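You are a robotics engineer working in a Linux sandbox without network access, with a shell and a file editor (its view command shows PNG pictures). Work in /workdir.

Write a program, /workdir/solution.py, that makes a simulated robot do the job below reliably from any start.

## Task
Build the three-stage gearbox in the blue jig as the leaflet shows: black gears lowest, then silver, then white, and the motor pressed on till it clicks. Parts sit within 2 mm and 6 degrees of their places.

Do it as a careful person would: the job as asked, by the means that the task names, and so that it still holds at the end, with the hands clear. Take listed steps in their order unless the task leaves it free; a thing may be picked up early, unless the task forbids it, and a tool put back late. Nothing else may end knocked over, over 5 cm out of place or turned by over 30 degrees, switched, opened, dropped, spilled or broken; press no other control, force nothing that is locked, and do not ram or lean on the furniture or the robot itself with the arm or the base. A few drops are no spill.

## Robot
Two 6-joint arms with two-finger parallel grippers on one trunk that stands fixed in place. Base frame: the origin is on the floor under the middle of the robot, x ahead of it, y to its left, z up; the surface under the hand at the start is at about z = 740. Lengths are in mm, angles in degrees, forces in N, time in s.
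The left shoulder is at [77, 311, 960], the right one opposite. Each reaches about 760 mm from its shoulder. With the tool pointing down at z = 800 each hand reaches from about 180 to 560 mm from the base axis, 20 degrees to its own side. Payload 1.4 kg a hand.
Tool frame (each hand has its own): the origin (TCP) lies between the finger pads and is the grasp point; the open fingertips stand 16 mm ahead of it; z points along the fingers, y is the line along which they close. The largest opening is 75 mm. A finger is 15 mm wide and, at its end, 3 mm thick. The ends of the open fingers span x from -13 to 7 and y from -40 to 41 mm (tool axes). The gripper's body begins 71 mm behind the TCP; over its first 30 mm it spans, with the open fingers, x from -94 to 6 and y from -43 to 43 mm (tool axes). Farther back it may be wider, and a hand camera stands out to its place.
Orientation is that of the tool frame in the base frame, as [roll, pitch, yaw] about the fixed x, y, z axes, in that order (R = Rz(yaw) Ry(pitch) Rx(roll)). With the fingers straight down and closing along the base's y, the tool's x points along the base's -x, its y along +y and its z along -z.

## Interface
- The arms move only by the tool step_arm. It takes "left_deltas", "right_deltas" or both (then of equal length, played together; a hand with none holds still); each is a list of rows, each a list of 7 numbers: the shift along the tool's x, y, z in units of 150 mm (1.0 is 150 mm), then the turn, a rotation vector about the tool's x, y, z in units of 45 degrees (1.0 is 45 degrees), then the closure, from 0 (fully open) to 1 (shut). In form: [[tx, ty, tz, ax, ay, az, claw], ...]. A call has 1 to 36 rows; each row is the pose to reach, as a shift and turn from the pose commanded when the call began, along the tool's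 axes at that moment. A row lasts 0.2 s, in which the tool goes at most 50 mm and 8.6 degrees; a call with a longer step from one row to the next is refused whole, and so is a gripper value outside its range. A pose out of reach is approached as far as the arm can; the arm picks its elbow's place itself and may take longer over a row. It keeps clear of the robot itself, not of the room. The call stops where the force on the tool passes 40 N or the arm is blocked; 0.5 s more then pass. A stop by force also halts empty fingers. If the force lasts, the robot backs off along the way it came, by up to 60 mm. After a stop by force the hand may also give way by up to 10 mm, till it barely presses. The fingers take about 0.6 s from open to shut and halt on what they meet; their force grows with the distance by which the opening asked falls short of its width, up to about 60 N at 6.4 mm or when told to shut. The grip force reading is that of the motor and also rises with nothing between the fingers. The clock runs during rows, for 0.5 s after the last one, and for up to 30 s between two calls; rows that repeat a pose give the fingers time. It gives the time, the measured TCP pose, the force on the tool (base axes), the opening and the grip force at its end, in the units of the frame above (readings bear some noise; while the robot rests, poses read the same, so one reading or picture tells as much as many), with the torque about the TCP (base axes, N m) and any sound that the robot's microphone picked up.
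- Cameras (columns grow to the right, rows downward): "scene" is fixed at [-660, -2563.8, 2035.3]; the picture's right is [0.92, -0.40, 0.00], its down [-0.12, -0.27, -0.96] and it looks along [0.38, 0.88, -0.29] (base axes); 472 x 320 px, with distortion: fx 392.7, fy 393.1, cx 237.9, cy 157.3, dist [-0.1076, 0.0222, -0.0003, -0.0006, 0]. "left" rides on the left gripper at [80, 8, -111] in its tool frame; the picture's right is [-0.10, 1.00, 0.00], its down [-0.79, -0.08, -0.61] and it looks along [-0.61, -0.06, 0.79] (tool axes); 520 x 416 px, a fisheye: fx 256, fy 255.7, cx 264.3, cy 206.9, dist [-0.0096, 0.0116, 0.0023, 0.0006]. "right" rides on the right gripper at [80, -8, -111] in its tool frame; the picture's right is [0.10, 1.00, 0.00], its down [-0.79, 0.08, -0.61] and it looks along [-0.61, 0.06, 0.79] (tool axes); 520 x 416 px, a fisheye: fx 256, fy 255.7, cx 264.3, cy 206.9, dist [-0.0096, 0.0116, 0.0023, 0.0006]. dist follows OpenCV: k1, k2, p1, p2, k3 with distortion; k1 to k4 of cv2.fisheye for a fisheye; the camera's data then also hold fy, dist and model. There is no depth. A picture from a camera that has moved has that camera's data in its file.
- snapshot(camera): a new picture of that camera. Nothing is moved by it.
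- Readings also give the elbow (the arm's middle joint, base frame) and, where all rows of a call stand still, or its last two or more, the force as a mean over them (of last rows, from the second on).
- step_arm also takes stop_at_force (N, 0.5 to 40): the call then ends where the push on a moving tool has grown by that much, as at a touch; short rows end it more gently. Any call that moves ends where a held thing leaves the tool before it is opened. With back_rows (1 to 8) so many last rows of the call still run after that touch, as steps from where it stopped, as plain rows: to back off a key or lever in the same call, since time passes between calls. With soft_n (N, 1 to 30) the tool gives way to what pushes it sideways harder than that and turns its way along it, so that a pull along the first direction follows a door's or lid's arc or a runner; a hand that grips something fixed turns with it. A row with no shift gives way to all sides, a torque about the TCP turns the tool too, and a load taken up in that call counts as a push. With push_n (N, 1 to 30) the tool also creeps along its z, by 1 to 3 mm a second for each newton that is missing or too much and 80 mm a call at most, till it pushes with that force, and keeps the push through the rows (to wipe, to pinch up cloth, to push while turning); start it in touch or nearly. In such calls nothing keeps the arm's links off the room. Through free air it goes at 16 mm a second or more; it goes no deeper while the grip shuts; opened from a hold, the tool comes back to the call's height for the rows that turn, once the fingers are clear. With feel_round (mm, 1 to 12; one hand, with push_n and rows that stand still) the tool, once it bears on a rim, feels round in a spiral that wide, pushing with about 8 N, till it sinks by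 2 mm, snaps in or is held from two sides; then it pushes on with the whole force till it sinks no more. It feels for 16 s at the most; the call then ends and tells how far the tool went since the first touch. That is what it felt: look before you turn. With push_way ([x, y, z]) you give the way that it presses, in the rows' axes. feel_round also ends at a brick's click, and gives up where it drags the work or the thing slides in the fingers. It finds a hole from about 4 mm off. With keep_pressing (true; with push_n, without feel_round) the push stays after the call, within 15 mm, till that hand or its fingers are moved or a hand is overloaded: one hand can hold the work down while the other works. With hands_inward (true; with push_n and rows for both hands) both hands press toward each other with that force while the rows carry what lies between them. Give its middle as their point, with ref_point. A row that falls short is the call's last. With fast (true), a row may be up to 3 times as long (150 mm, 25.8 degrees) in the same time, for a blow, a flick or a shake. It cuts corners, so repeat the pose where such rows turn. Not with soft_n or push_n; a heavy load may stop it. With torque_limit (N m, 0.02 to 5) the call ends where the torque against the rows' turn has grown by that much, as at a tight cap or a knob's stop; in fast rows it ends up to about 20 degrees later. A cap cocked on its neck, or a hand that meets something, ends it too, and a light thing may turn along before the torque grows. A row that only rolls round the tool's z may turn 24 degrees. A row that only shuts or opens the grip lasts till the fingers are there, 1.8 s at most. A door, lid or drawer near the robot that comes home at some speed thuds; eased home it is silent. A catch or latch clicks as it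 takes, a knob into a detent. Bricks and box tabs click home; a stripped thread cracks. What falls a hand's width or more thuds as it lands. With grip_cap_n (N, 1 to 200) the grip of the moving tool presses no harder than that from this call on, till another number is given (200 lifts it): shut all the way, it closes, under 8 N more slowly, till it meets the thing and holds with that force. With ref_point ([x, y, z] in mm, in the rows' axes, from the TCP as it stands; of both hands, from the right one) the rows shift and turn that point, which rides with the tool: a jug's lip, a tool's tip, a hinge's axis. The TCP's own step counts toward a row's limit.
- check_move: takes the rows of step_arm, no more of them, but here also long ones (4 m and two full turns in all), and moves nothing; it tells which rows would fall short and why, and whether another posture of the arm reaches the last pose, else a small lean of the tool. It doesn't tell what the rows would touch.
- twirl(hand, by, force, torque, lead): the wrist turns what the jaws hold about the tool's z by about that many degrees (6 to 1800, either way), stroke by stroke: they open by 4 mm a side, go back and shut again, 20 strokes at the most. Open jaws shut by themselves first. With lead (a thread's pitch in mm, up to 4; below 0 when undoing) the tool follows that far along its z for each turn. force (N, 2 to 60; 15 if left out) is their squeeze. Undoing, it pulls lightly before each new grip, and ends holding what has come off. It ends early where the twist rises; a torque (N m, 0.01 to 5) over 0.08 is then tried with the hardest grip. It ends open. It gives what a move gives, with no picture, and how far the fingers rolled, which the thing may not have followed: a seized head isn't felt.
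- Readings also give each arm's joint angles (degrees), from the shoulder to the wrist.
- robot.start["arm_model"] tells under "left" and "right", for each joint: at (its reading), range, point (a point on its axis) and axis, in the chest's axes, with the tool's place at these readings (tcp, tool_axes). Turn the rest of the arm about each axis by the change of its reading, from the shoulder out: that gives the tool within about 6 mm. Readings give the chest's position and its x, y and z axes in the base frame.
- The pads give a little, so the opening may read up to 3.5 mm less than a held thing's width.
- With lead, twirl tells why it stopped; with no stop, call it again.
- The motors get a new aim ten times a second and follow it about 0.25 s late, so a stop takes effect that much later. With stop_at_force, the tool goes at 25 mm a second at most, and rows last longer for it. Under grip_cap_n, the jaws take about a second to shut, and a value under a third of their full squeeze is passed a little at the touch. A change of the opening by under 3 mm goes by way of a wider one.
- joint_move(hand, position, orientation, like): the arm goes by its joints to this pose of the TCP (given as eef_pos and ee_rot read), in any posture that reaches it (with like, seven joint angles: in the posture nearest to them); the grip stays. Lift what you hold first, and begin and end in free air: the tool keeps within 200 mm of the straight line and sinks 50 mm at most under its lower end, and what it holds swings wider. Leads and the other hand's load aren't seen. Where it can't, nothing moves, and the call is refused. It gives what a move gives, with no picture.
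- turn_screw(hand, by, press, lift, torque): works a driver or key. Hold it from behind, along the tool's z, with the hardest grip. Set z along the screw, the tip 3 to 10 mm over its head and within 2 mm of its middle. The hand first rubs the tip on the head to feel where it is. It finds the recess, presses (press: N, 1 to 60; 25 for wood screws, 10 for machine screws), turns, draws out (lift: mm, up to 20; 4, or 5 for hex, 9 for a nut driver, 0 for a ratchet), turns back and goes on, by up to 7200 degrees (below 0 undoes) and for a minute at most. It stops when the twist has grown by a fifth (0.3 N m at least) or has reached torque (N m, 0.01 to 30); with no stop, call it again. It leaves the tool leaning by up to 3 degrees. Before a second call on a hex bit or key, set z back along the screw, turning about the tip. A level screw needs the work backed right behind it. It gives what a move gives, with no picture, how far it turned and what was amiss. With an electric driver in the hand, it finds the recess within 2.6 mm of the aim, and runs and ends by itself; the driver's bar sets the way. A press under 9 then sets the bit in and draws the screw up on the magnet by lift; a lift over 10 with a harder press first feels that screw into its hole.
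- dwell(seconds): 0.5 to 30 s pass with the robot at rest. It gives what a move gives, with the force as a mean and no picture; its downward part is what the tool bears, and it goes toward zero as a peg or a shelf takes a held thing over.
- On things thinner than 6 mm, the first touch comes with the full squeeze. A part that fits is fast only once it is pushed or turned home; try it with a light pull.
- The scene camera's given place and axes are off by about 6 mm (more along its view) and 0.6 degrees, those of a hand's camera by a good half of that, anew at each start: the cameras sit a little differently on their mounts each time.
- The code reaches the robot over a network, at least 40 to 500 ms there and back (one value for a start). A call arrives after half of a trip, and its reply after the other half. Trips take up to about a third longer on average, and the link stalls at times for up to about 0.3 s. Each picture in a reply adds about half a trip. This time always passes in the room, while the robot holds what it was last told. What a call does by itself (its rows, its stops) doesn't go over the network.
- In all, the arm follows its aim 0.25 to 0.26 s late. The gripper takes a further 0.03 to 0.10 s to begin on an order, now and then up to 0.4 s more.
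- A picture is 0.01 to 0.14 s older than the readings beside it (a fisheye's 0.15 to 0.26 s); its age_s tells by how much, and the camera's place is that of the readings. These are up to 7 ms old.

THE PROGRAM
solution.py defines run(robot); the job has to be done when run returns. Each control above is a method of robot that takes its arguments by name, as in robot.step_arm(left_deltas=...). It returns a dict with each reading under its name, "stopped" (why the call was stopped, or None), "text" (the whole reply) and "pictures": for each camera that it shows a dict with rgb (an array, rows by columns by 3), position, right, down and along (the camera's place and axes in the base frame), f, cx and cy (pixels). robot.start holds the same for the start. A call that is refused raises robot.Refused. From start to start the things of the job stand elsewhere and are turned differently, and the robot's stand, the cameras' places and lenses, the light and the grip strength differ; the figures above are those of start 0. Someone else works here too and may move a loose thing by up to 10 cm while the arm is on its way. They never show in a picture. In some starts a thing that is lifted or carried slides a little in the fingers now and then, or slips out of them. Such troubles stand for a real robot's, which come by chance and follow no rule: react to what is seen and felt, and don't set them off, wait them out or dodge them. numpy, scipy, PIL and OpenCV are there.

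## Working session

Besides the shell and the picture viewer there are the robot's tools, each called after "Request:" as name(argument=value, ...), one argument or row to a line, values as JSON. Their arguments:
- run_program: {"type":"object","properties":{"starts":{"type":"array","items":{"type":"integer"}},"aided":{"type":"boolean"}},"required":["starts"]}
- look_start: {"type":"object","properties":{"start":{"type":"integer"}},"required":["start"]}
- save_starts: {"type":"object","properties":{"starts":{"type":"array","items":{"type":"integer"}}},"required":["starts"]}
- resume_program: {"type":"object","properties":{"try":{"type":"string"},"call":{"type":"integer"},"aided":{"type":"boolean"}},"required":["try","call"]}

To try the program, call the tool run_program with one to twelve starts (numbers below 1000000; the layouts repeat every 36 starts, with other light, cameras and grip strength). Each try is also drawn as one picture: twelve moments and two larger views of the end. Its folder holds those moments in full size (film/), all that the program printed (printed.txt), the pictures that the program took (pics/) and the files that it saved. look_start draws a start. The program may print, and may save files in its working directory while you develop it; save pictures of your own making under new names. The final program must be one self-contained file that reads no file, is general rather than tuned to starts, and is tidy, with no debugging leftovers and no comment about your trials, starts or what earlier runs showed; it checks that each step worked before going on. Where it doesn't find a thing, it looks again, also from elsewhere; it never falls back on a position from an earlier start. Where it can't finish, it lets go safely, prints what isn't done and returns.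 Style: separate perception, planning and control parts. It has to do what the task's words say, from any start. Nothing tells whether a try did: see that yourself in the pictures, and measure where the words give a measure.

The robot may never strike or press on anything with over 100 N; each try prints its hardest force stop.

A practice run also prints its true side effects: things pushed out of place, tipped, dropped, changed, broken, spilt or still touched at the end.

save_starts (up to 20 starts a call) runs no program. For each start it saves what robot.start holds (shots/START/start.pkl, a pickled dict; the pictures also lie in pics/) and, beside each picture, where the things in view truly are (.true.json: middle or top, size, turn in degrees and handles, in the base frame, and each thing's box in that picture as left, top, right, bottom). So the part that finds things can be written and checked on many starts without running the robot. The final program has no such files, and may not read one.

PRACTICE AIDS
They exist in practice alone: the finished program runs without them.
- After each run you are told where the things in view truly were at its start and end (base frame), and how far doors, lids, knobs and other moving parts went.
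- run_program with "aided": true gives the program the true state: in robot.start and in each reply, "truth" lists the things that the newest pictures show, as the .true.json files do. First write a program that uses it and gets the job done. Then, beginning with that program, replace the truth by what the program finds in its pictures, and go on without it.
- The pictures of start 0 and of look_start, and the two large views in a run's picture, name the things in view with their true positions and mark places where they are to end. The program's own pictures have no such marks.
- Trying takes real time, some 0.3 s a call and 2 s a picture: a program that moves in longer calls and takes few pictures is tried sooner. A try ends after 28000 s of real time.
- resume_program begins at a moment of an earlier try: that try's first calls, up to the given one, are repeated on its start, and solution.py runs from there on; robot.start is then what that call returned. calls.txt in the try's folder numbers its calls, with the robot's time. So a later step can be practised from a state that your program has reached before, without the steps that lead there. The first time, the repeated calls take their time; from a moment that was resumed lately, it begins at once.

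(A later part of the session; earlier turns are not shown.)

```bash
cd /workdir; cat src/40_arm.py; cat src/24_bench.py
```

```text
# ================================================================ control

class Drive:
    """What an arm's motors have been told, and how far they rest behind it.

    A joint stops short by its friction, against the way it last went, and sags under the load
    in the hand. Both are learnt from the moves, and so is the command itself, which the robot
    changes when a move is stopped or falls short.
    """
    STIFFNESS = np.array([80, 76, 76, 11, 10, 10])
    SAG = np.array([0, -.13, -.12, 0, 0, 0])
    SCATTER = np.array([.15, .35, .5, .3, .2, .15])

    def __init__(self, chain, q):
        self.chain, self.command = chain, q.copy()
        self.friction, self.mass = np.array([.38, 1.38, .88, .68, .6, .68]), 0.0
        self.belief = Belief()
        self.belief.reset(self, np.diag([.1] * 6 + [0] * 7) ** 2)

    def correct(self, change):
        self.friction = self.friction + change[:6]
        self.command = self.command - change[6:12]
        self.mass += change[12]

    def sag(self, q):
        """The lag of each joint under one kilogram in the hand."""
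        lever = self.chain.jacobian(q, self.chain.tool(q)[:3, 3])[2] / RAD / 1000
        return 9.81 * lever / self.STIFFNESS / RAD

    def aim(self, q, direction=0):
        """The command under which joints that go in a direction come to rest at q."""
        return q + self.friction * direction + self.SAG + self.mass * self.sag(q)

    def learn(self, q, direction, lead):
        """Learns from where joints came to rest, under a command that led the present one."""
        went = direction != 0
        rows = np.c_[np.diag(direction), np.eye(6), self.sag(q)]
        residual = np.clip(self.command + lead - self.aim(q, direction), -2.5, 2.5)
        self.belief.update(rows[went], residual[went], np.diag(self.SCATTER[went] ** 2))

    def load(self, mass):
        self.mass = mass
        self.belief.fade(self, slice(12, 13), np.zeros(1), (0.15 * mass) ** 2)

    def lose_track(self, q):
        self.command = self.aim(q)
        self.belief.fade(self, slice(6, 12), np.zeros(6), self.friction ** 2)


class Arm:
    """Moves one arm by joint paths, and leaves its motors slack within their friction."""
    ROW_SHIFT, ROW_TURN, MOST_ROWS, LEAST_BEND = 46.0, 8.0, 36, 24
    PULSE_START, PULSE_GAIN = np.array([.72, 1.6, 1.1, .8, .78, .75]), 0.7
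    PULSE_SCATTER = np.array([.12, .3, .35, .09, .07, .1])

    def __init__(self, robot, name, belief):
        self.robot, self.name = robot, name
        self.side = 1 if name == 'left' else -1
        model = robot.start['arm_model'][name]
        self.chain = Chain(model, np.round(robot.start['chest position']))
        self.q, self.play = self.chain.angles(model['at']), np.zeros(6)
        mount = inverse(self.stated_tool(robot.start)) @ Picture.stated_pose(robot.start['pictures'][name])
        self.sensor = Sensor(self.chain, self.q, mount, belief)
        self.drive = Drive(self.chain, self.q)
        self.pulse_start = np.tile(self.PULSE_START, (2, 1))
        self.dip_lack, self.asked_opening, self.heard = 0.2, Gripper.WIDEST, ''
        self.read(robot.start)

    def stated_tool(self, reply):
        roll, pitch, yaw = reply[self.name + '_ee_rot']
        return shift(*reply[self.name + '_eef_pos']) @ turn('z', yaw) @ turn('y', pitch) @ turn('x', roll)

    def read(self, reply, direction=np.zeros(6)):
        """Takes the angles from a reply, sharpened by the finer reading of the tool's pose."""
        self.reply = reply
        self.opening = reply[self.name + '_gripper_width']
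        q, tool = self.chain.angles(reply[self.name + '_joint angles']), self.stated_tool(reply)
        weights = np.array([.4] * 3 + [.7] * 3)
        jacobian = self.chain.jacobian(q, tool[:3, 3]) * weights[:, None]
        error = difference(tool, self.chain.tool(q)) * weights
        q = q + np.linalg.solve(jacobian.T @ jacobian + np.eye(6), jacobian.T @ error)
        crossed = (q - self.q) * (abs(q - self.q) > 0.12) / Sensor.HALF_PLAY
        self.play = np.where(direction, direction, np.clip(self.play + crossed, -1, 1))
        self.q = q
        self.sensor.moved_to(q, self.play)

    def call(self, control, **arguments):
        """Calls one of the robot's controls, and listens."""
        try:
            reply = getattr(self.robot, control)(**arguments)
        except self.robot.Refused as refusal:
            raise Setback(f'the robot refused: {refusal}') from refusal
        self.heard += str(reply.get('heard') or '')
        return reply

    @property
    def clicked(self):
        return 'snap' in self.heard or 'click' in self.heard

    def tool(self):
        """Where the tool truly is."""
        return self.sensor.present_tool()

    def picture(self):
        """A picture taken once the joints have stopped creeping."""
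        for _ in range(3):
            before = self.tool()
            self.read(self.call('dwell', seconds=0.5))
            if length((self.tool() - before)[:3, 3]) < 0.8:
                break
        return Picture(self.call('snapshot', camera=self.name)['pictures'][self.name], self.sensor, self.opening)

    def rows_needed(self, start, end):
        poses = self.chain.tool(np.linspace(start, end, 5))
        steps = np.array([difference(b, a) for a, b in zip(poses, poses[1:])])
        return 4 * max(length(steps[:, :3]).max() / self.ROW_SHIFT, length(steps[:, 3:]).max() / self.ROW_TURN)

    def send(self, commands, direction=np.zeros(6)):
        """Plays joint commands, one a row, with more rows between those that lie far apart."""
        rows = [self.drive.command]
        for command in commands:
            count = max(1, int(np.ceil(self.rows_needed(rows[-1], command))))
            rows += list(np.linspace(rows[-1], command, count + 1)[1:])
        closure = float(np.clip(1 - self.asked_opening / Gripper.WIDEST, 0, 1))
        for first in range(1, len(rows), self.MOST_ROWS):
            part = np.array(rows[first:first + self.MOST_ROWS])
            poses = inverse(self.chain.tool(self.drive.command)) @ self.chain.tool(part)
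            deltas = [[*map(float, difference(p, np.eye(4)) / np.repeat([150, 45], 3)), closure] for p in poses]
            reply = self.call('step_arm', **{self.name + '_deltas': deltas})
            self.drive.command = part[-1]
            self.read(reply, direction)
            if reply['stopped'] or 'out of reach' in reply['text']:
                self.drive.lose_track(self.q)
                if reply['stopped'] or np.ptp(rows, 0).any():
                    raise Setback(reply['stopped'] or 'a move fell short')

    def follow(self, path, rest=1, free=True):
        """Goes through joint angles, one set a row. Moves in free air teach the drive."""
        commands, previous = [], self.q
        direction, travel = np.zeros(6), np.zeros(6)
        for q in path:
            travel = np.where((q - previous) * travel < 0, 0, travel) + q - previous
            direction = np.where(abs(travel) > 0.1, np.sign(travel), direction)
            if not commands:
                commands.append(self.drive.aim(self.q, direction))
            commands.append(self.drive.aim(q, direction))
            previous = q
        if abs(path[-1] - self.q).max() > 10:
            self.pulse_start[:] = self.PULSE_START
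        lead = direction * self.drive.friction
        direction = direction * (abs(travel) > 0.8)
        self.send(commands + commands[-1:] * rest + [commands[-1] - lead], direction)
        if free and direction.any():
            self.drive.learn(self.q, direction, lead)

    def move(self, *waypoints, speed=0.9, **options):
        """Goes through joint waypoints, gently at the start and at the end."""
        points = np.array([self.q, *waypoints])
        marks = np.cumsum([0] + [self.rows_needed(a, b) + 1e-6 for a, b in zip(points, points[1:])])
        ramp = 3
        count = max(2, int(np.ceil(marks[-1] / speed + ramp - 1)))
        pace = np.minimum(np.minimum(np.arange(count) + 1, count - np.arange(count) - .5), ramp)
        progress = np.cumsum(pace) / pace.sum() * marks[-1]
        self.follow(np.array([np.interp(progress, marks, joint) for joint in points.T]).T, **options)

    def aim(self, tool):
        """The motor angles for a true pose of the tool, approached from here."""
        travel = self.sensor.solve(tool, self.play) - self.q
        return self.sensor.solve(tool, np.where(abs(travel) > 0.15, np.sign(travel), self.play))

    def glide(self, goal, speed=0.5, **options):
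        """Takes the tool to a pose along a straight line."""
        tool = self.tool()
        twist = difference(goal, tool)
        count = int(length(twist[:3]) / 15) + 1
        self.move(*[self.aim(nudged(tool, twist * (k + 1) / count)) for k in range(count)], speed=speed, **options)

    def error(self, goal, point):
        """The twist about a point that would take the tool to a pose."""
        tool = self.tool()
        return carried(point - tool[:3, 3]) @ difference(goal, tool)

    def best_step(self, error, jacobian):
        """The step of those joints whose gain is worth their scatter."""
        scatter = (self.PULSE_SCATTER * length(jacobian.T)) ** 2
        options = [(error @ error, np.zeros(6))]
        for moving in map(np.array, list(itertools.product((False, True), repeat=6))[1:]):
            step = np.zeros(6)
            step[moving] = np.linalg.lstsq(jacobian[:, moving], error, rcond=None)[0]
            options.append((length(error - jacobian @ step) ** 2 + scatter @ (moving * (1 + step ** 2)), step))
        return min(options, key=lambda option: option[0])[1]

    def settle(self, goal, point, weights, tolerance, tries=7):
        """Brings the tool close to a pose by short pulses, which break a joint loose for a small
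        step. The weights turn a twist about the point into a distance; returns what is left."""
        for _ in range(tries):
            error = weights @ self.error(goal, point)
            step = self.best_step(error, weights @ self.chain.jacobian(self.q, point))
            if length(error) < tolerance or not step.any():
                break
            way = np.sign(step)
            wanted = self.q + step + abs(way) * (way - self.play) * Sensor.HALF_PLAY
            if abs(step).max() > 1.2:
                self.move(wanted, speed=0.1)
                continue
            entry = (way > 0).astype(int), np.arange(6)
            pulse = self.drive.aim(self.q) + way * self.pulse_start[entry] + step / self.PULSE_GAIN
            self.send([pulse, pulse, self.drive.aim(wanted)])
            self.pulse_start[entry] += way * np.clip(wanted - self.q, -0.35, 0.35)
        return length(weights @ self.error(goal, point))

    def poise(self, goal, point, height, weights, tolerance, tries):
        """Brings a point in the hand onto the arc along which the shoulder alone would lower the
        tool to a pose, about that height above it. Returns how far off the arc it stays."""
        arc = self.chain.jacobian(self.q, point)[:, 1]
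        arc = arc / arc[2]
        start = nudged(goal, carried(goal[:3, 3] - point) @ arc * height)
        if length(self.error(start, point)[:3]) > 5:
            point = apply(start @ inverse(self.tool()), point)
            self.glide(start, 0.15)
        across = np.eye(6) - np.outer(arc * (1, 1, 0, 1, 1, 1), np.eye(6)[2])
        return self.settle(start, point, np.diag(weights) @ across, tolerance, tries)

    def dip(self, point, depth, free=False):
        """Lowers a point in the hand by the shoulder alone. Friction holds the other joints, so
        the path is known far better than that of a move of all of them."""
        wanted = self.q + np.eye(6)[1] * depth / -self.chain.jacobian(self.q, point)[2, 1]
        step = wanted - self.q + np.eye(6)[1] * self.dip_lack
        self.follow([self.q + step * share for share in (.3, .6, .85, 1)], free=False)
        if free:
            self.dip_lack += np.clip(0.3 * (wanted - self.q)[1], -0.15, 0.15)

    def press(self, point, force):
        """Presses a point in the hand straight down with a force, and lets off again."""
        torque = -force * self.chain.jacobian(self.q, point)[2] / RAD / 1000
        start = self.drive.aim(self.q, np.eye(6)[1])
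        lead = torque / Drive.STIFFNESS / RAD
        self.send([start + lead * share for share in (.3, .6, .85, 1, 1, 1)])
        self.send([self.drive.aim(self.q)])

    def raised(self, tool, height, back=0):
        """A tool pose raised by a height, and drawn back toward the shoulder at least as far as the elbow needs."""
        outward = turn('z', heading(tool[:3, 3] - self.chain.base))[:2, 0]
        poses = shift(*-np.outer(outward, back + np.arange(0, 150, 5)), height) @ tool
        bends = self.chain.solve(poses)[:, 2]
        return poses[np.argmax(bends >= min(self.LEAST_BEND, bends.max()))]

    def rise(self, height, speed=0.25):
        self.glide(self.raised(self.tool(), height), speed)

    def fingertips(self):
        return Gripper.lowest(self.tool())

    def grip(self, opening):
        self.asked_opening = float(np.clip(opening, 0, Gripper.WIDEST))
        self.send([self.drive.command] * 2)


class Table:
    """The outline of the mat, as far as it has been seen."""

    def __init__(self):
        self.corners = np.zeros((0, 2))

    def widen(self, points):
        points = np.float32(np.vstack([self.corners, points]))
        if len(points):
            self.corners = cv2.approxPolyDP(cv2.convexHull(points), 2, True)[:, 0]

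    def margin(self, points):
        """How far points lie within the outline."""
        sides = np.roll(self.corners, -1, 0) - self.corners
        margins = [(points[..., :2] - corner) @ (side[::-1] * (-1, 1) / length(side)) for corner, side in zip(self.corners, sides)]
        return np.min(margins + [np.full(points.shape[:-1], np.inf)], 0)


class Bench:
    """The things that are known, kept up to date together with the arms' calibrations. A mirage
    is a part that was seen from afar but is not there."""
    UPRIGHT, TILTED, ASKEW = np.array([[6, 6, .3, .3, .3, 12], [6, 6, 1, 3, 3, 15], [6, 6, 3, 10, 10, 15]])
    LOOSE, SLID = np.array([[2, 2, 3.5, 3, 3, 3], [1, 1, 3, 6, 6, 1]])
    SLACK = np.diag([.2 ** 2] * 3 + [.05 ** 2] * 3)

    def __init__(self):
        self.belief = Belief()
        self.things, self.mirages = [], []
        self.table, self.gear_fell = Table(), False

    def add(self, thing, spread):
        self.things.append(thing)
        self.belief.reset(thing, np.diag(np.square(spread)))
        return thing

    def forget(self, thing):
        self.things.remove(thing)
        self.belief.drop(thing)

    def loosen(self, thing, spread):
        """Allows for a thing's having moved by about that twist."""
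        self.belief.derive(thing, self.belief.rows((thing, np.eye(6))), np.diag(np.square(spread)))

    def lacks(self, kind):
        return sum(thing.kind is kind for thing in self.things) < kind.count

    def tilts(self, kind):
        """The tilts to reckon with. A gear lies on its side only if it has fallen."""
        return kind.tilts if kind is not PLANET or self.gear_fell else ()

    def loose_parts(self):
        return [thing for thing in self.things if thing.kind in PARTS and not thing.fitted and not thing.holder]

    def hiders(self, picture, thing):
        """The things that may stand between a camera and a thing, or close behind a gear."""
        way, reach = thing.middle() - picture.eye, 1.4 if thing.kind is PLANET else 1

        def aside(other):
            to = other.middle() - picture.eye
            return length(to - way * np.clip(to @ way / (way @ way), 0, reach)) - other.kind.shape.extent

        return [other for other in self.things if other is not thing and aside(other) < thing.kind.shape.extent]

    def fits_in(self, thing):
        """Whether a thing would lie on the table, and not inside another one."""
        points = apply(thing.pose, np.vstack([thing.kind.shape.rims, thing.kind.shape.middle]))
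        near = [other for other in self.things if other.kind in PARTS + [JIG] and
                length(other.middle() - thing.middle()) < other.kind.shape.extent + thing.kind.shape.extent]
        return self.table.margin(thing.middle()) > 0.7 * min(thing.kind.shape.radius, 30) and all(
            other.kind.shape.distance(apply(inverse(other.pose), points)).min() > -4 for other in near)

    def doubts(self, thing):
        return any(other.kind is thing.kind and length(other.middle() - thing.middle()) < 20 for other in self.mirages)

    def floor(self, point):
        """The height of the flat surface under a point."""
        heights = [TABLE]
        for thing in self.things:
            if thing.kind in (JIG, KIT_PLATE, TRAY):
                base = next(piece for piece in thing.kind.shape.pieces if isinstance(piece, Box))
                if base.distance(apply(inverse(thing.pose), point) * (1, 1, 0)) <= 0:
                    heights.append(TABLE + base.top)
        return max(heights)

    def floors(self, point, radius):
        return {self.floor(point + way) for way in [0, *radius * turn('z', range(0, 360, 60))[:, :3, 0]]}

    def footing(self, part, spread):
        """The spread of a resting part's pose, widened where there is a step in the floor under it."""
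        return np.maximum(spread, np.ptp([*self.floors(part.middle(), 12)]) * np.array([0, 0, .6, .3, .3, 0]))

    def seen_from(self, picture, thing):
        """The rows that give a thing's twist relative to a camera."""
        origin = thing.pose[:3, 3]
        return self.belief.rows(*thing.terms(origin), (picture.sensor, -picture.sensor.camera_jacobian(picture, origin)))

    def prior(self, picture, thing):
        return self.belief.spread(self.seen_from(picture, thing)) + self.SLACK

    def fit(self, picture, thing, spread=np.zeros(6)):
        """Fits a thing to a picture, allowing it a further spread, and learns nothing from it."""
        picture.place()
        return fit_edges(picture, thing, self.prior(picture, thing) + np.diag(np.square(spread)), self.hiders(picture, thing))

    def learn(self, picture, thing, fit):
        self.belief.update(self.seen_from(picture, thing), fit.measured, fit.noise)
        picture.place()

    def observe(self, picture, thing):
        """Fits a thing to a picture and, if the fit is good, learns from it."""
        fit = self.fit(picture, thing)
        if fit.good:
            self.learn(picture, thing, fit)
        return fit

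    def misplacement(self, picture, part):
        """Fits a part to a picture loosely. Returns the fit, and how far it has the part's ears,
        or else its middle, from where they should be, across the line of sight."""
        fit = self.fit(picture, part, self.LOOSE)
        marks = [(side * EAR * (part.kind.period == 180), 0, part.kind.shape.height - DOWEL_LENGTH) for side in (-1, 1)]
        rays = apply(part.pose, marks) - picture.eye
        return fit, (length(np.cross(apply(fit.pose, marks) - picture.eye, rays)) / length(rays)).max()

    def follow_grip(self, picture, part):
        """Learns from a picture how a held part lies. It is taken to have slid only if its edges clearly say so."""
        self.allow_slide(part, 0.4)
        held, slid = self.fit(picture, part), self.fit(picture, part, self.SLID)
        clear = slid.support > max(held.support * held.good - 0.05, Fit.LEAST_SUPPORT + 0.8 / np.sqrt(slid.count + 1))
        if clear and length(slid.measured[:3]) < 0.9 * part.kind.shape.radius and slid.surprise_under(self.prior(picture, part)) > 14:
            self.allow_slide(part, 3)
            self.learn(picture, part, slid)
        elif held.good:
            self.learn(picture, part, held)

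    def see_fingers(self, pictures):
        """Learns the camera's mount from the open fingers, which stand out in the median of many pictures."""
        picture, sensor = copy.copy(pictures[-1]), pictures[-1].sensor
        picture.contrast, picture.opening = np.median([other.contrast for other in pictures], 0), 10 * Gripper.WIDEST
        picture.place()
        origin = picture.tool[:3, 3]
        jacobian = sensor.tool_jacobian(picture.q, picture.play, origin) - sensor.camera_jacobian(picture, origin)
        rows = self.belief.rows((sensor, jacobian))
        fit = fit_edges(picture, Thing(Kind('fingers', Fingertips(), 0), picture.tool), self.belief.spread(rows) + self.SLACK)
        if fit.good:
            self.belief.update(rows, fit.measured, fit.noise)

    def take(self, thing, sensor):
        """The fingers have closed on a thing: they centre it and square its axis to their pads."""
        tool, origin = sensor.present_tool(), thing.pose[:3, 3]
        rows = self.belief.rows(*thing.terms(origin), (sensor, -sensor.tool_jacobian(sensor.q, sensor.play, origin)))
        rows = turned(tool).T @ rows
        rows[[1, 3, 5]] = 0
        place = inverse(tool) @ thing.pose
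        axis = place[:3, 2]
        place = nudged(place, np.r_[0, -place[1, 3], 0, np.cross(axis, axis * (1, 0, 1)) / RAD])
        thing.place, thing.holder, thing.fitted = place, sensor, False
        level = np.cross((0, 1, 0), tool[2, :3])
        noise = np.diag([.15, .15, .15, .5, 1, .5]) ** 2
        noise[:3, :3] += np.outer(level, level)
        noise[3:, 3:] += 4 ** 2 * np.outer(axis, axis)
        self.belief.derive(thing, rows, noise)

    def allow_slide(self, part, distance):
        """Allows for a held part's having slid up or down by about a distance, and swung about the pads."""
        up = part.holder.present_tool()[2, :3]
        noise = np.diag([.3, .05, .3, .15, 3, .15]) ** 2
        noise[:3, :3] += np.outer(up, up)
        self.belief.derive(part, self.belief.rows((part, np.eye(6))), noise * distance ** 2)

    def touch_floor(self, part, sensor):
        """The fingertips rest on the floor on which a part stands."""
        corner = Gripper.lowest(sensor.present_tool())
        rows = self.belief.rows(*part.terms(part.pose[:3, 3]), (sensor, -sensor.tool_jacobian(sensor.q, sensor.play, corner)))
        self.belief.update(rows[2:3], np.clip([corner[2] - part.pose[2, 3]], -5, 5), np.eye(1) * 0.3 ** 2)

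    def touch(self, part, base, height):
        """A held part has come to rest near a height, which rises and falls with that of its base."""
        origin = part.pose[:3, 3]
        rows = self.belief.rows(*part.terms(origin)) - self.belief.rows(*base.terms(origin))
        if abs(height - origin[2]) < 3:
            self.belief.update(rows[2:3], np.array([height - origin[2]]), np.eye(1) * 0.6 ** 2)

    def put(self, thing, base, offset, spread):
        """A thing lies at an offset from another one, give or take the spread."""
        thing.place, thing.holder, thing.fitted = base.pose @ offset, None, True
        self.belief.derive(thing, self.belief.rows(*base.terms(thing.place[:3, 3])), np.diag(np.square(spread)))
```

```bash
cd /workdir; cat src/31_planner.py; cat src/30_space.py
```

```text
@dataclass
class Plan:
    """Which arm takes a part, and the tool's pose in the part's frame. With a relay the part is
    to be set down at that pose for a better grip; with a stroke it is only raked along by that shift."""
    cost: float
    arm: object
    grasp: np.ndarray
    relay: np.ndarray = None
    stroke: np.ndarray = None


class Planner:
    """Rates hand poses by reach, posture and clearance, and chooses grasps and routes by that."""
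    ANGLES, PITCHES = np.arange(0, 360, 10), np.array([-24, -17, -10, 0, 8, 15, 22, 29, 36, 42, 47, 51, 62, 75, 90])
    PICK_GAP, RELEASE_GAP = 14, 8
    LAST_RESORT, OUT_OF_QUESTION = 100, 150

    def __init__(self, bench, arms):
        self.bench, self.arms = bench, arms
        self.grasps = {kind: grasp_pose(*np.meshgrid(self.ANGLES, self.PITCHES), kind.grip_height) for kind in PARTS}
        self.fouling = {kind: self.fouls(kind) for kind in PARTS}

    def fouls(self, kind):
        """The cost of each grasp for coming near the part itself elsewhere than at the pads."""
        grasps = shift(z=TABLE + 100) @ self.grasps[kind]
        balls = placed(hand_balls(kind.width + 8), grasps.reshape(-1, 4, 4))
        gap = clearance(balls, [Thing(kind, shift(z=TABLE + 100))], 4).reshape(grasps.shape[:2])
        return np.where(gap > 1.5, (4 - gap) ** 2 / 2, np.inf)

    def obstacles(self, but=None):
        return [thing for thing in self.bench.things if thing is not but and not thing.holder] + [Thing(STAND, np.eye(4))]

    def posture_costs(self, tools, precise, only=None):
        """The cost of tool poses for each arm. Fitting a part wants a bent elbow and a steep view."""
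        costs = []
        for arm in [only] if only else self.arms:
            foot = inverse(arm.sensor.foot())
            q, above = arm.chain.solve(foot @ tools), arm.chain.solve(foot @ shift(z=45) @ tools)
            margin = np.minimum(arm.chain.margin(q), arm.chain.margin(above))
            lean = 180 - tilt_of(tools)
            cost = (q[..., 4] / 30) ** 2 + (q[..., 5] / 65) ** 2 + (np.maximum(22 - margin, 0) / 5) ** 2
            cost += (np.maximum(lean - 38, 0) / 8) ** 2 + (np.maximum(30 - q[..., 2], 0) / 8) ** 2
            cost += (np.arcsin(tools[..., 2, 1].clip(-1, 1)) / RAD / 12) ** 2
            if precise:
                cost += ((lean - 10) / 11) ** 2 + (np.maximum(48 - q[..., 2], 0) / 8) ** 2
            costs.append(np.where(margin > 4, cost, np.inf))
        return np.array(costs)

    def costs(self, tools, part, opening, precise=False, only=None):
        """The cost of tool poses for each arm, with the fingers that far open and the camera's view of them free."""
        costs = self.posture_costs(tools, precise, only)
        worth = costs.min(0) < min(costs.min() + 90, self.OUT_OF_QUESTION)
        crowding = np.full(worth.shape, np.inf)
        if worth.any():
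            balls = placed(hand_balls(min(opening, Gripper.WIDEST)), tools[worth])
            gap = clearance(balls, self.obstacles(part), 2)
            wanted = np.clip(1.5 + 0.3 * (Gripper.TIP - hand_balls(0)[:, 2]), 0, 8)
            padded = placed(hand_balls(min(opening, Gripper.WIDEST)), shift(z=4) @ tools[worth])
            padded[..., 3] += wanted + 3
            hidden = clearance(placed(SIGHT_LINE, shift(z=10) @ tools[worth]), self.obstacles(part), 0)
            crowding[worth] = (clearance(padded, self.obstacles(part), 0) / 2.5) ** 2 + 6 * np.maximum(1 - gap, 0) ** 2 - hidden
        return costs + crowding

    @staticmethod
    def best_turn(kind, costs):
        """For each grasp angle, the least cost over the turns that leave the part looking the same."""
        return np.min([np.roll(costs, -k, -1) for k in range(0, 36, int(kind.period) // 10 or 1)], 0)

    def plan(self, part, goal, handicaps, relays, wary):
        """The best way to take a part to a goal pose. Each arm has a handicap, and each relay so far
        makes another dearer. A wary plan rakes a small part nearer rather than take it at full stretch."""
        kind, grasps = part.kind, self.grasps[part.kind]
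        pick = self.costs(part.pose @ grasps, part, kind.width + self.PICK_GAP) + self.fouling[kind]
        pick += (handicaps - handicaps.min())[:, None, None]
        fit = self.best_turn(kind, self.costs(shift(z=3) @ goal @ grasps, part, kind.width + self.RELEASE_GAP, True) + self.fouling[kind])
        plans = [self.cheapest(kind, pick + fit)]
        detour = (12 if kind in (SPINDLE, MOTOR) else 6) * (1 + 2 * relays)
        if plans[0].cost > pick.min() + fit.min() + detour:
            plans += self.relays(part, pick, fit, detour)
        if tilt_of(part.pose) > 10 and not min(plan.cost for plan in plans) < pick.min() + 40:
            plans += self.hauls(part, pick, fit, 4 * detour)
        best = min(plans, key=lambda plan: plan.cost)
        if wary and kind in SMALL_PARTS and best.arm.chain.solve(part.pose @ best.grasp)[2] < Arm.LEAST_BEND:
            best.cost = self.OUT_OF_QUESTION - 1
        if not best.cost < self.LAST_RESORT:
            best = min([best] + [self.rake(part, arm) for arm in self.arms], key=lambda plan: plan.cost)
        if not best.cost < self.OUT_OF_QUESTION:
            raise Setback(f'no grasp reaches the {kind.name}')
        return best

    def cheapest(self, kind, costs, relay=None):
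        arm, pitch, angle = np.unravel_index(costs.argmin(), costs.shape)
        return Plan(costs.min(), self.arms[arm], self.grasps[kind][pitch, angle], relay)

    def free_spots(self, part):
        """Places on the bare mat with room for a part."""
        spots = np.dstack(np.mgrid[260:680:40, -400:401:40]).reshape(-1, 2)
        balls = np.c_[spots, np.full(len(spots), TABLE + 10), np.zeros(len(spots))]
        room = np.min([other.kind.shape.distance(apply(inverse(other.pose), balls[:, :3] - (0, 0, 8)))
                       for other in self.obstacles(part)], 0)
        return spots[np.minimum(room, self.bench.table.margin(spots) - 30) > part.kind.shape.radius + 22]

    def relays(self, part, pick, fit, detour):
        """Plans that set the part down where another grasp, or the other arm, can take over."""
        kind, grasps = part.kind, self.grasps[part.kind]
        rolled = (np.arange(36)[:, None] + np.arange(36)) % 36

        def plan_for(spot, there):
            there = there[..., rolled].transpose(2, 0, 1, 3)
            totals = (there + pick).min((1, 2, 3)) + (there + fit).min((1, 2, 3))
            yaw = totals.argmin()
            plan = self.cheapest(kind, there[yaw] + pick, spot @ turn('z', self.ANGLES[yaw]))
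            plan.cost = totals[yaw] + detour
            return plan

        spots = [shift(*spot, TABLE) for spot in self.free_spots(part)]
        spots.sort(key=lambda spot: plan_for(spot, self.posture_costs(spot @ grasps, False)).cost)
        return [plan_for(spot, self.costs(spot @ grasps, part, kind.width + self.PICK_GAP)) for spot in spots[:6]]

    def hauls(self, part, pick, fit, detour):
        """Plans that take a toppled part, as it lies, to where it can be taken up better."""
        kind, grasps = part.kind, self.grasps[part.kind]
        lying = shift(*-part.middle()[:2], -self.bench.floor(part.middle()) + TABLE) @ part.pose

        def plan_for(pose, there):
            plan = self.cheapest(kind, there + pick, pose)
            plan.cost += (there + fit).min() + detour
            return plan

        spots = sorted(self.free_spots(part), key=lambda spot: min(length(spot - arm.chain.base[:2]) for arm in self.arms))
        poses = [shift(*spot) @ turn('z', yaw) @ lying for spot in spots[:60:6] for yaw in self.ANGLES[::3]]
        poses.sort(key=lambda pose: plan_for(pose, self.posture_costs(pose @ grasps, False) + self.fouling[kind]).cost)
        return [plan_for(pose, self.costs(pose @ grasps, part, kind.width + self.PICK_GAP)) for pose in poses[:8]]

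    def rake(self, part, arm):
        """The plan that hooks shut fingers over a part's top edge, to draw it nearer or onto its foot."""
        outward = part.middle() - arm.chain.base
        way = turn('z', heading(-part.pose[:3, 2] if tilt_of(part.pose) > 10 else -outward))[:3, 0]
        rims = apply(part.pose, part.kind.shape.rims)
        hook = rims[np.argmax(rims[:, 2] - 0.3 * rims @ way)] - 2 * way
        pitches, rolls = np.meshgrid(range(0, 76, 3), range(-90, 91, 15))
        tools = shift(*hook) @ turn('z', heading(outward)) @ turn('y', 180 - pitches) @ turn('z', rolls) @ shift(*-Gripper.CORNER)
        costs = self.costs(tools, part, 0, only=arm)[0] + self.posture_costs(shift(*45 * way) @ tools, False, arm)[0] / 4
        best = np.unravel_index(costs.argmin(), costs.shape)
        return Plan(self.LAST_RESORT + costs[best] / 4, arm, inverse(part.pose) @ tools[best], stroke=45 * way)

    def best_pose(self, arm, part, poses, precise):
        """Of some poses for a held part, the one that suits its arm best."""
        costs = self.costs(poses @ inverse(part.place), part, part.kind.width + self.RELEASE_GAP, precise, arm)
        if not costs.min() < self.OUT_OF_QUESTION:
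            raise Setback(f'the {part.kind.name} lies badly in the hand')
        return poses[costs.argmin()]

    def spare_pose(self, arm, part):
        """A place on the mat where a held part can be set down."""
        poses = shift(*self.free_spots(part).T, TABLE + 12)[:, None] @ turn('z', self.ANGLES[::2])
        poses = poses.reshape(-1, 4, 4)
        poses = poses[self.posture_costs(poses @ inverse(part.place), False, arm)[0].argsort()[:200]]
        return shift(z=-12) @ self.best_pose(arm, part, poses, False)

    def view(self, arm, point, distance, roll=0, pitch=10, off_axis=10):
        """A posture whose camera sees a point from a distance, at an angle off the tool's axis."""
        for lean in range(pitch, pitch + 45, 5):
            tool = turn('z', heading(point - arm.chain.base)) @ turn('y', 180 - lean) @ turn('z', -roll)
            seen = arm.sensor.mount[:3, 3] + distance * turn('y', -off_axis)[:3, 2]
            tool = shift(*point) @ tool @ shift(*-seen)
            q = arm.chain.solve(tool)
            if arm.chain.margin(q) > 8 and tool[2, 3] > TABLE + 110 and self.gaps(arm, [q, q])[0].min() > 25:
                return q
        return None

    def gaps(self, arm, postures):
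        """The clearance of an arm and its load along a joint path, and the tool's travel along it."""
        true = [arm.sensor.true_angles(q) for q in postures]
        path = np.vstack([np.linspace(a, b, int(3 * arm.rows_needed(a, b)) + 2) for a, b in zip(true, true[1:])])
        tools = arm.sensor.foot() @ arm.chain.tool(path)
        balls = [hand_balls(round(max(arm.opening, arm.asked_opening)))]
        for part in self.bench.things:
            if part.holder is arm.sensor:
                balls.append(np.pad(apply(part.place, part.kind.shape.rims[::2]), ((0, 0), (0, 1))))
        obstacles = self.obstacles()
        gaps = np.minimum(clearance(placed(np.vstack(balls), tools), obstacles), clearance(arm_balls(arm.chain, path), obstacles))
        return gaps, np.r_[0, np.cumsum(length(np.diff(tools[:, :3, 3], axis=0)))]

    def route(self, arm, goal):
        """Joint waypoints to a posture that keep clear of everything; the ends may lie close to things."""
        ends = arm.chain.tool(np.array([arm.q, goal]))
        routes = [[]] + [[arm.chain.solve(arm.raised(end, ends[:, 2, 3].max() + lift - end[2, 3], back)) for end in ends]
                         for lift, back in ((0, 0), (30, 0), (60, 0), (100, 0), (60, 60), (140, 30), (120, 110), (200, 60))]
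        options = []
        for waypoints in routes:
            waypoints = [*map(arm.chain.within, waypoints), goal]
            gaps, travel = self.gaps(arm, [arm.q] + waypoints)
            wanted = np.minimum(np.minimum(gaps[0] + 0.2 * travel, gaps[-1] + 0.2 * (travel[-1] - travel)) - 2, 26)
            options.append((np.max(wanted - gaps), waypoints))
            if options[-1][0] <= 0:
                break
        lack, waypoints = min(options, key=lambda option: option[0])
        if lack > 18:
            raise Setback('there is no clear way for the arm')
        return waypoints


# ================================================================ planning

SIGHT_LINE = np.linspace((70, 0, -92, 4), (22, 0, 0, 8), 8)


@functools.lru_cache(None)
def hand_balls(opening):
    """The hand as balls in the tool frame: rows of x, y, z and radius."""
    balls = []
    for z in (15.5, 12.5, 9, 5, 0, -6, -13, -21, -30, -40):
        far, thick = max(-3 - 1.2 * (Gripper.TIP - z), -66), 3 + 0.42 * (Gripper.TIP - z)
        radius = min(0.5 + 0.15 * (Gripper.TIP - z), thick / 2)
        for x in np.linspace(far + radius, 7 - radius, int((7 - far) / (2.5 + 1.3 * radius)) + 2):
            for y in {radius, thick - radius}:
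                balls += [(x, side * (opening / 2 + y), z, radius) for side in (-1, 1)]
    half = max(45, opening / 2 + 42)
    balls += [(x, y, z, 14) for x in (-85, -60, -35, -8) for y in np.linspace(14 - half, half - 14, 6) for z in (-54, -80)]
    balls += [(-44, 0, z, 42) for z in (-110, -140, -170)]
    return np.array(balls + [(82, y, -115, 16) for y in (-8, 8)] + [(x, 0, -125, 14) for x in (15, 40, 60)])


def arm_balls(chain, q):
    """The links from the shoulder to the wrist as balls in the base frame, for many postures."""
    frames = chain.frames(q)
    joints = [f[..., :3, 3] for f in frames[1:5]]
    centres = [a + (b - a) * t for a, b in zip(joints, joints[1:]) for t in (0, .25, .5, .75)] + [joints[-1]]
    centres = np.stack(centres, -2)
    return np.concatenate([centres, np.full(centres.shape[:-1] + (1,), 48.0)], -1)


def placed(balls, poses):
    """Balls moved by each of many poses."""
    centres = balls[:, :3] @ poses[:, :3, :3].transpose(0, 2, 1) + poses[:, None, :3, 3]
    return np.concatenate([centres, np.broadcast_to(balls[:, 3:], centres.shape[:2] + (1,))], -1)


def clearance(balls, things, limit=30.0):
    """The least distance of each set of balls from the table and the things, up to a limit."""
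    flat = balls.reshape(-1, 4)
    gap = np.minimum(flat[:, 2] - flat[:, 3] - TABLE, limit)
    low, high = flat[:, :3].min(0) - flat[:, 3].max() - limit, flat[:, :3].max(0) + flat[:, 3].max() + limit
    for thing in things:
        shape, pose = thing.kind.shape, thing.pose
        rims = apply(pose, shape.rims)
        if (rims.max(0) > low).all() and (rims.min(0) < high).all():
            outside = np.maximum(rims.min(0) - flat[:, :3], flat[:, :3] - rims.max(0))
            near = np.maximum(np.maximum(outside[:, 0], outside[:, 1]), outside[:, 2]) - flat[:, 3] < gap
            gap[near] = np.minimum(gap[near], shape.distance(apply(inverse(pose), flat[near, :3])) - flat[near, 3])
    return gap.reshape(balls.shape[:-1]).min(-1)


def hand_pose(chain, azimuth, radius, z, pitch, roll=0.0):
    """A tool pose in the arm's own polar terms; pitch leans the fingers outward."""
    return shift(*chain.base[:2]) @ turn('z', azimuth) @ shift(radius, 0, z) @ turn('y', 180 - pitch) @ turn('z', -roll)


def grasp_pose(angle, pitch, lowest):
    """The tool's pose in a part's frame: closing level across its axis, the fingertips reaching
    down to lowest."""
    pitch = np.asarray(pitch, float)
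    beside = 4.5 * np.clip(1 - pitch / 50, -1, 1)
    raised = 10 * np.sin(np.maximum(-pitch, 0) * RAD)
    return turn('z', angle) @ shift(-beside, 0, lowest + raised) @ turn('y', 180 - pitch) @ shift(*-Gripper.CORNER)
```

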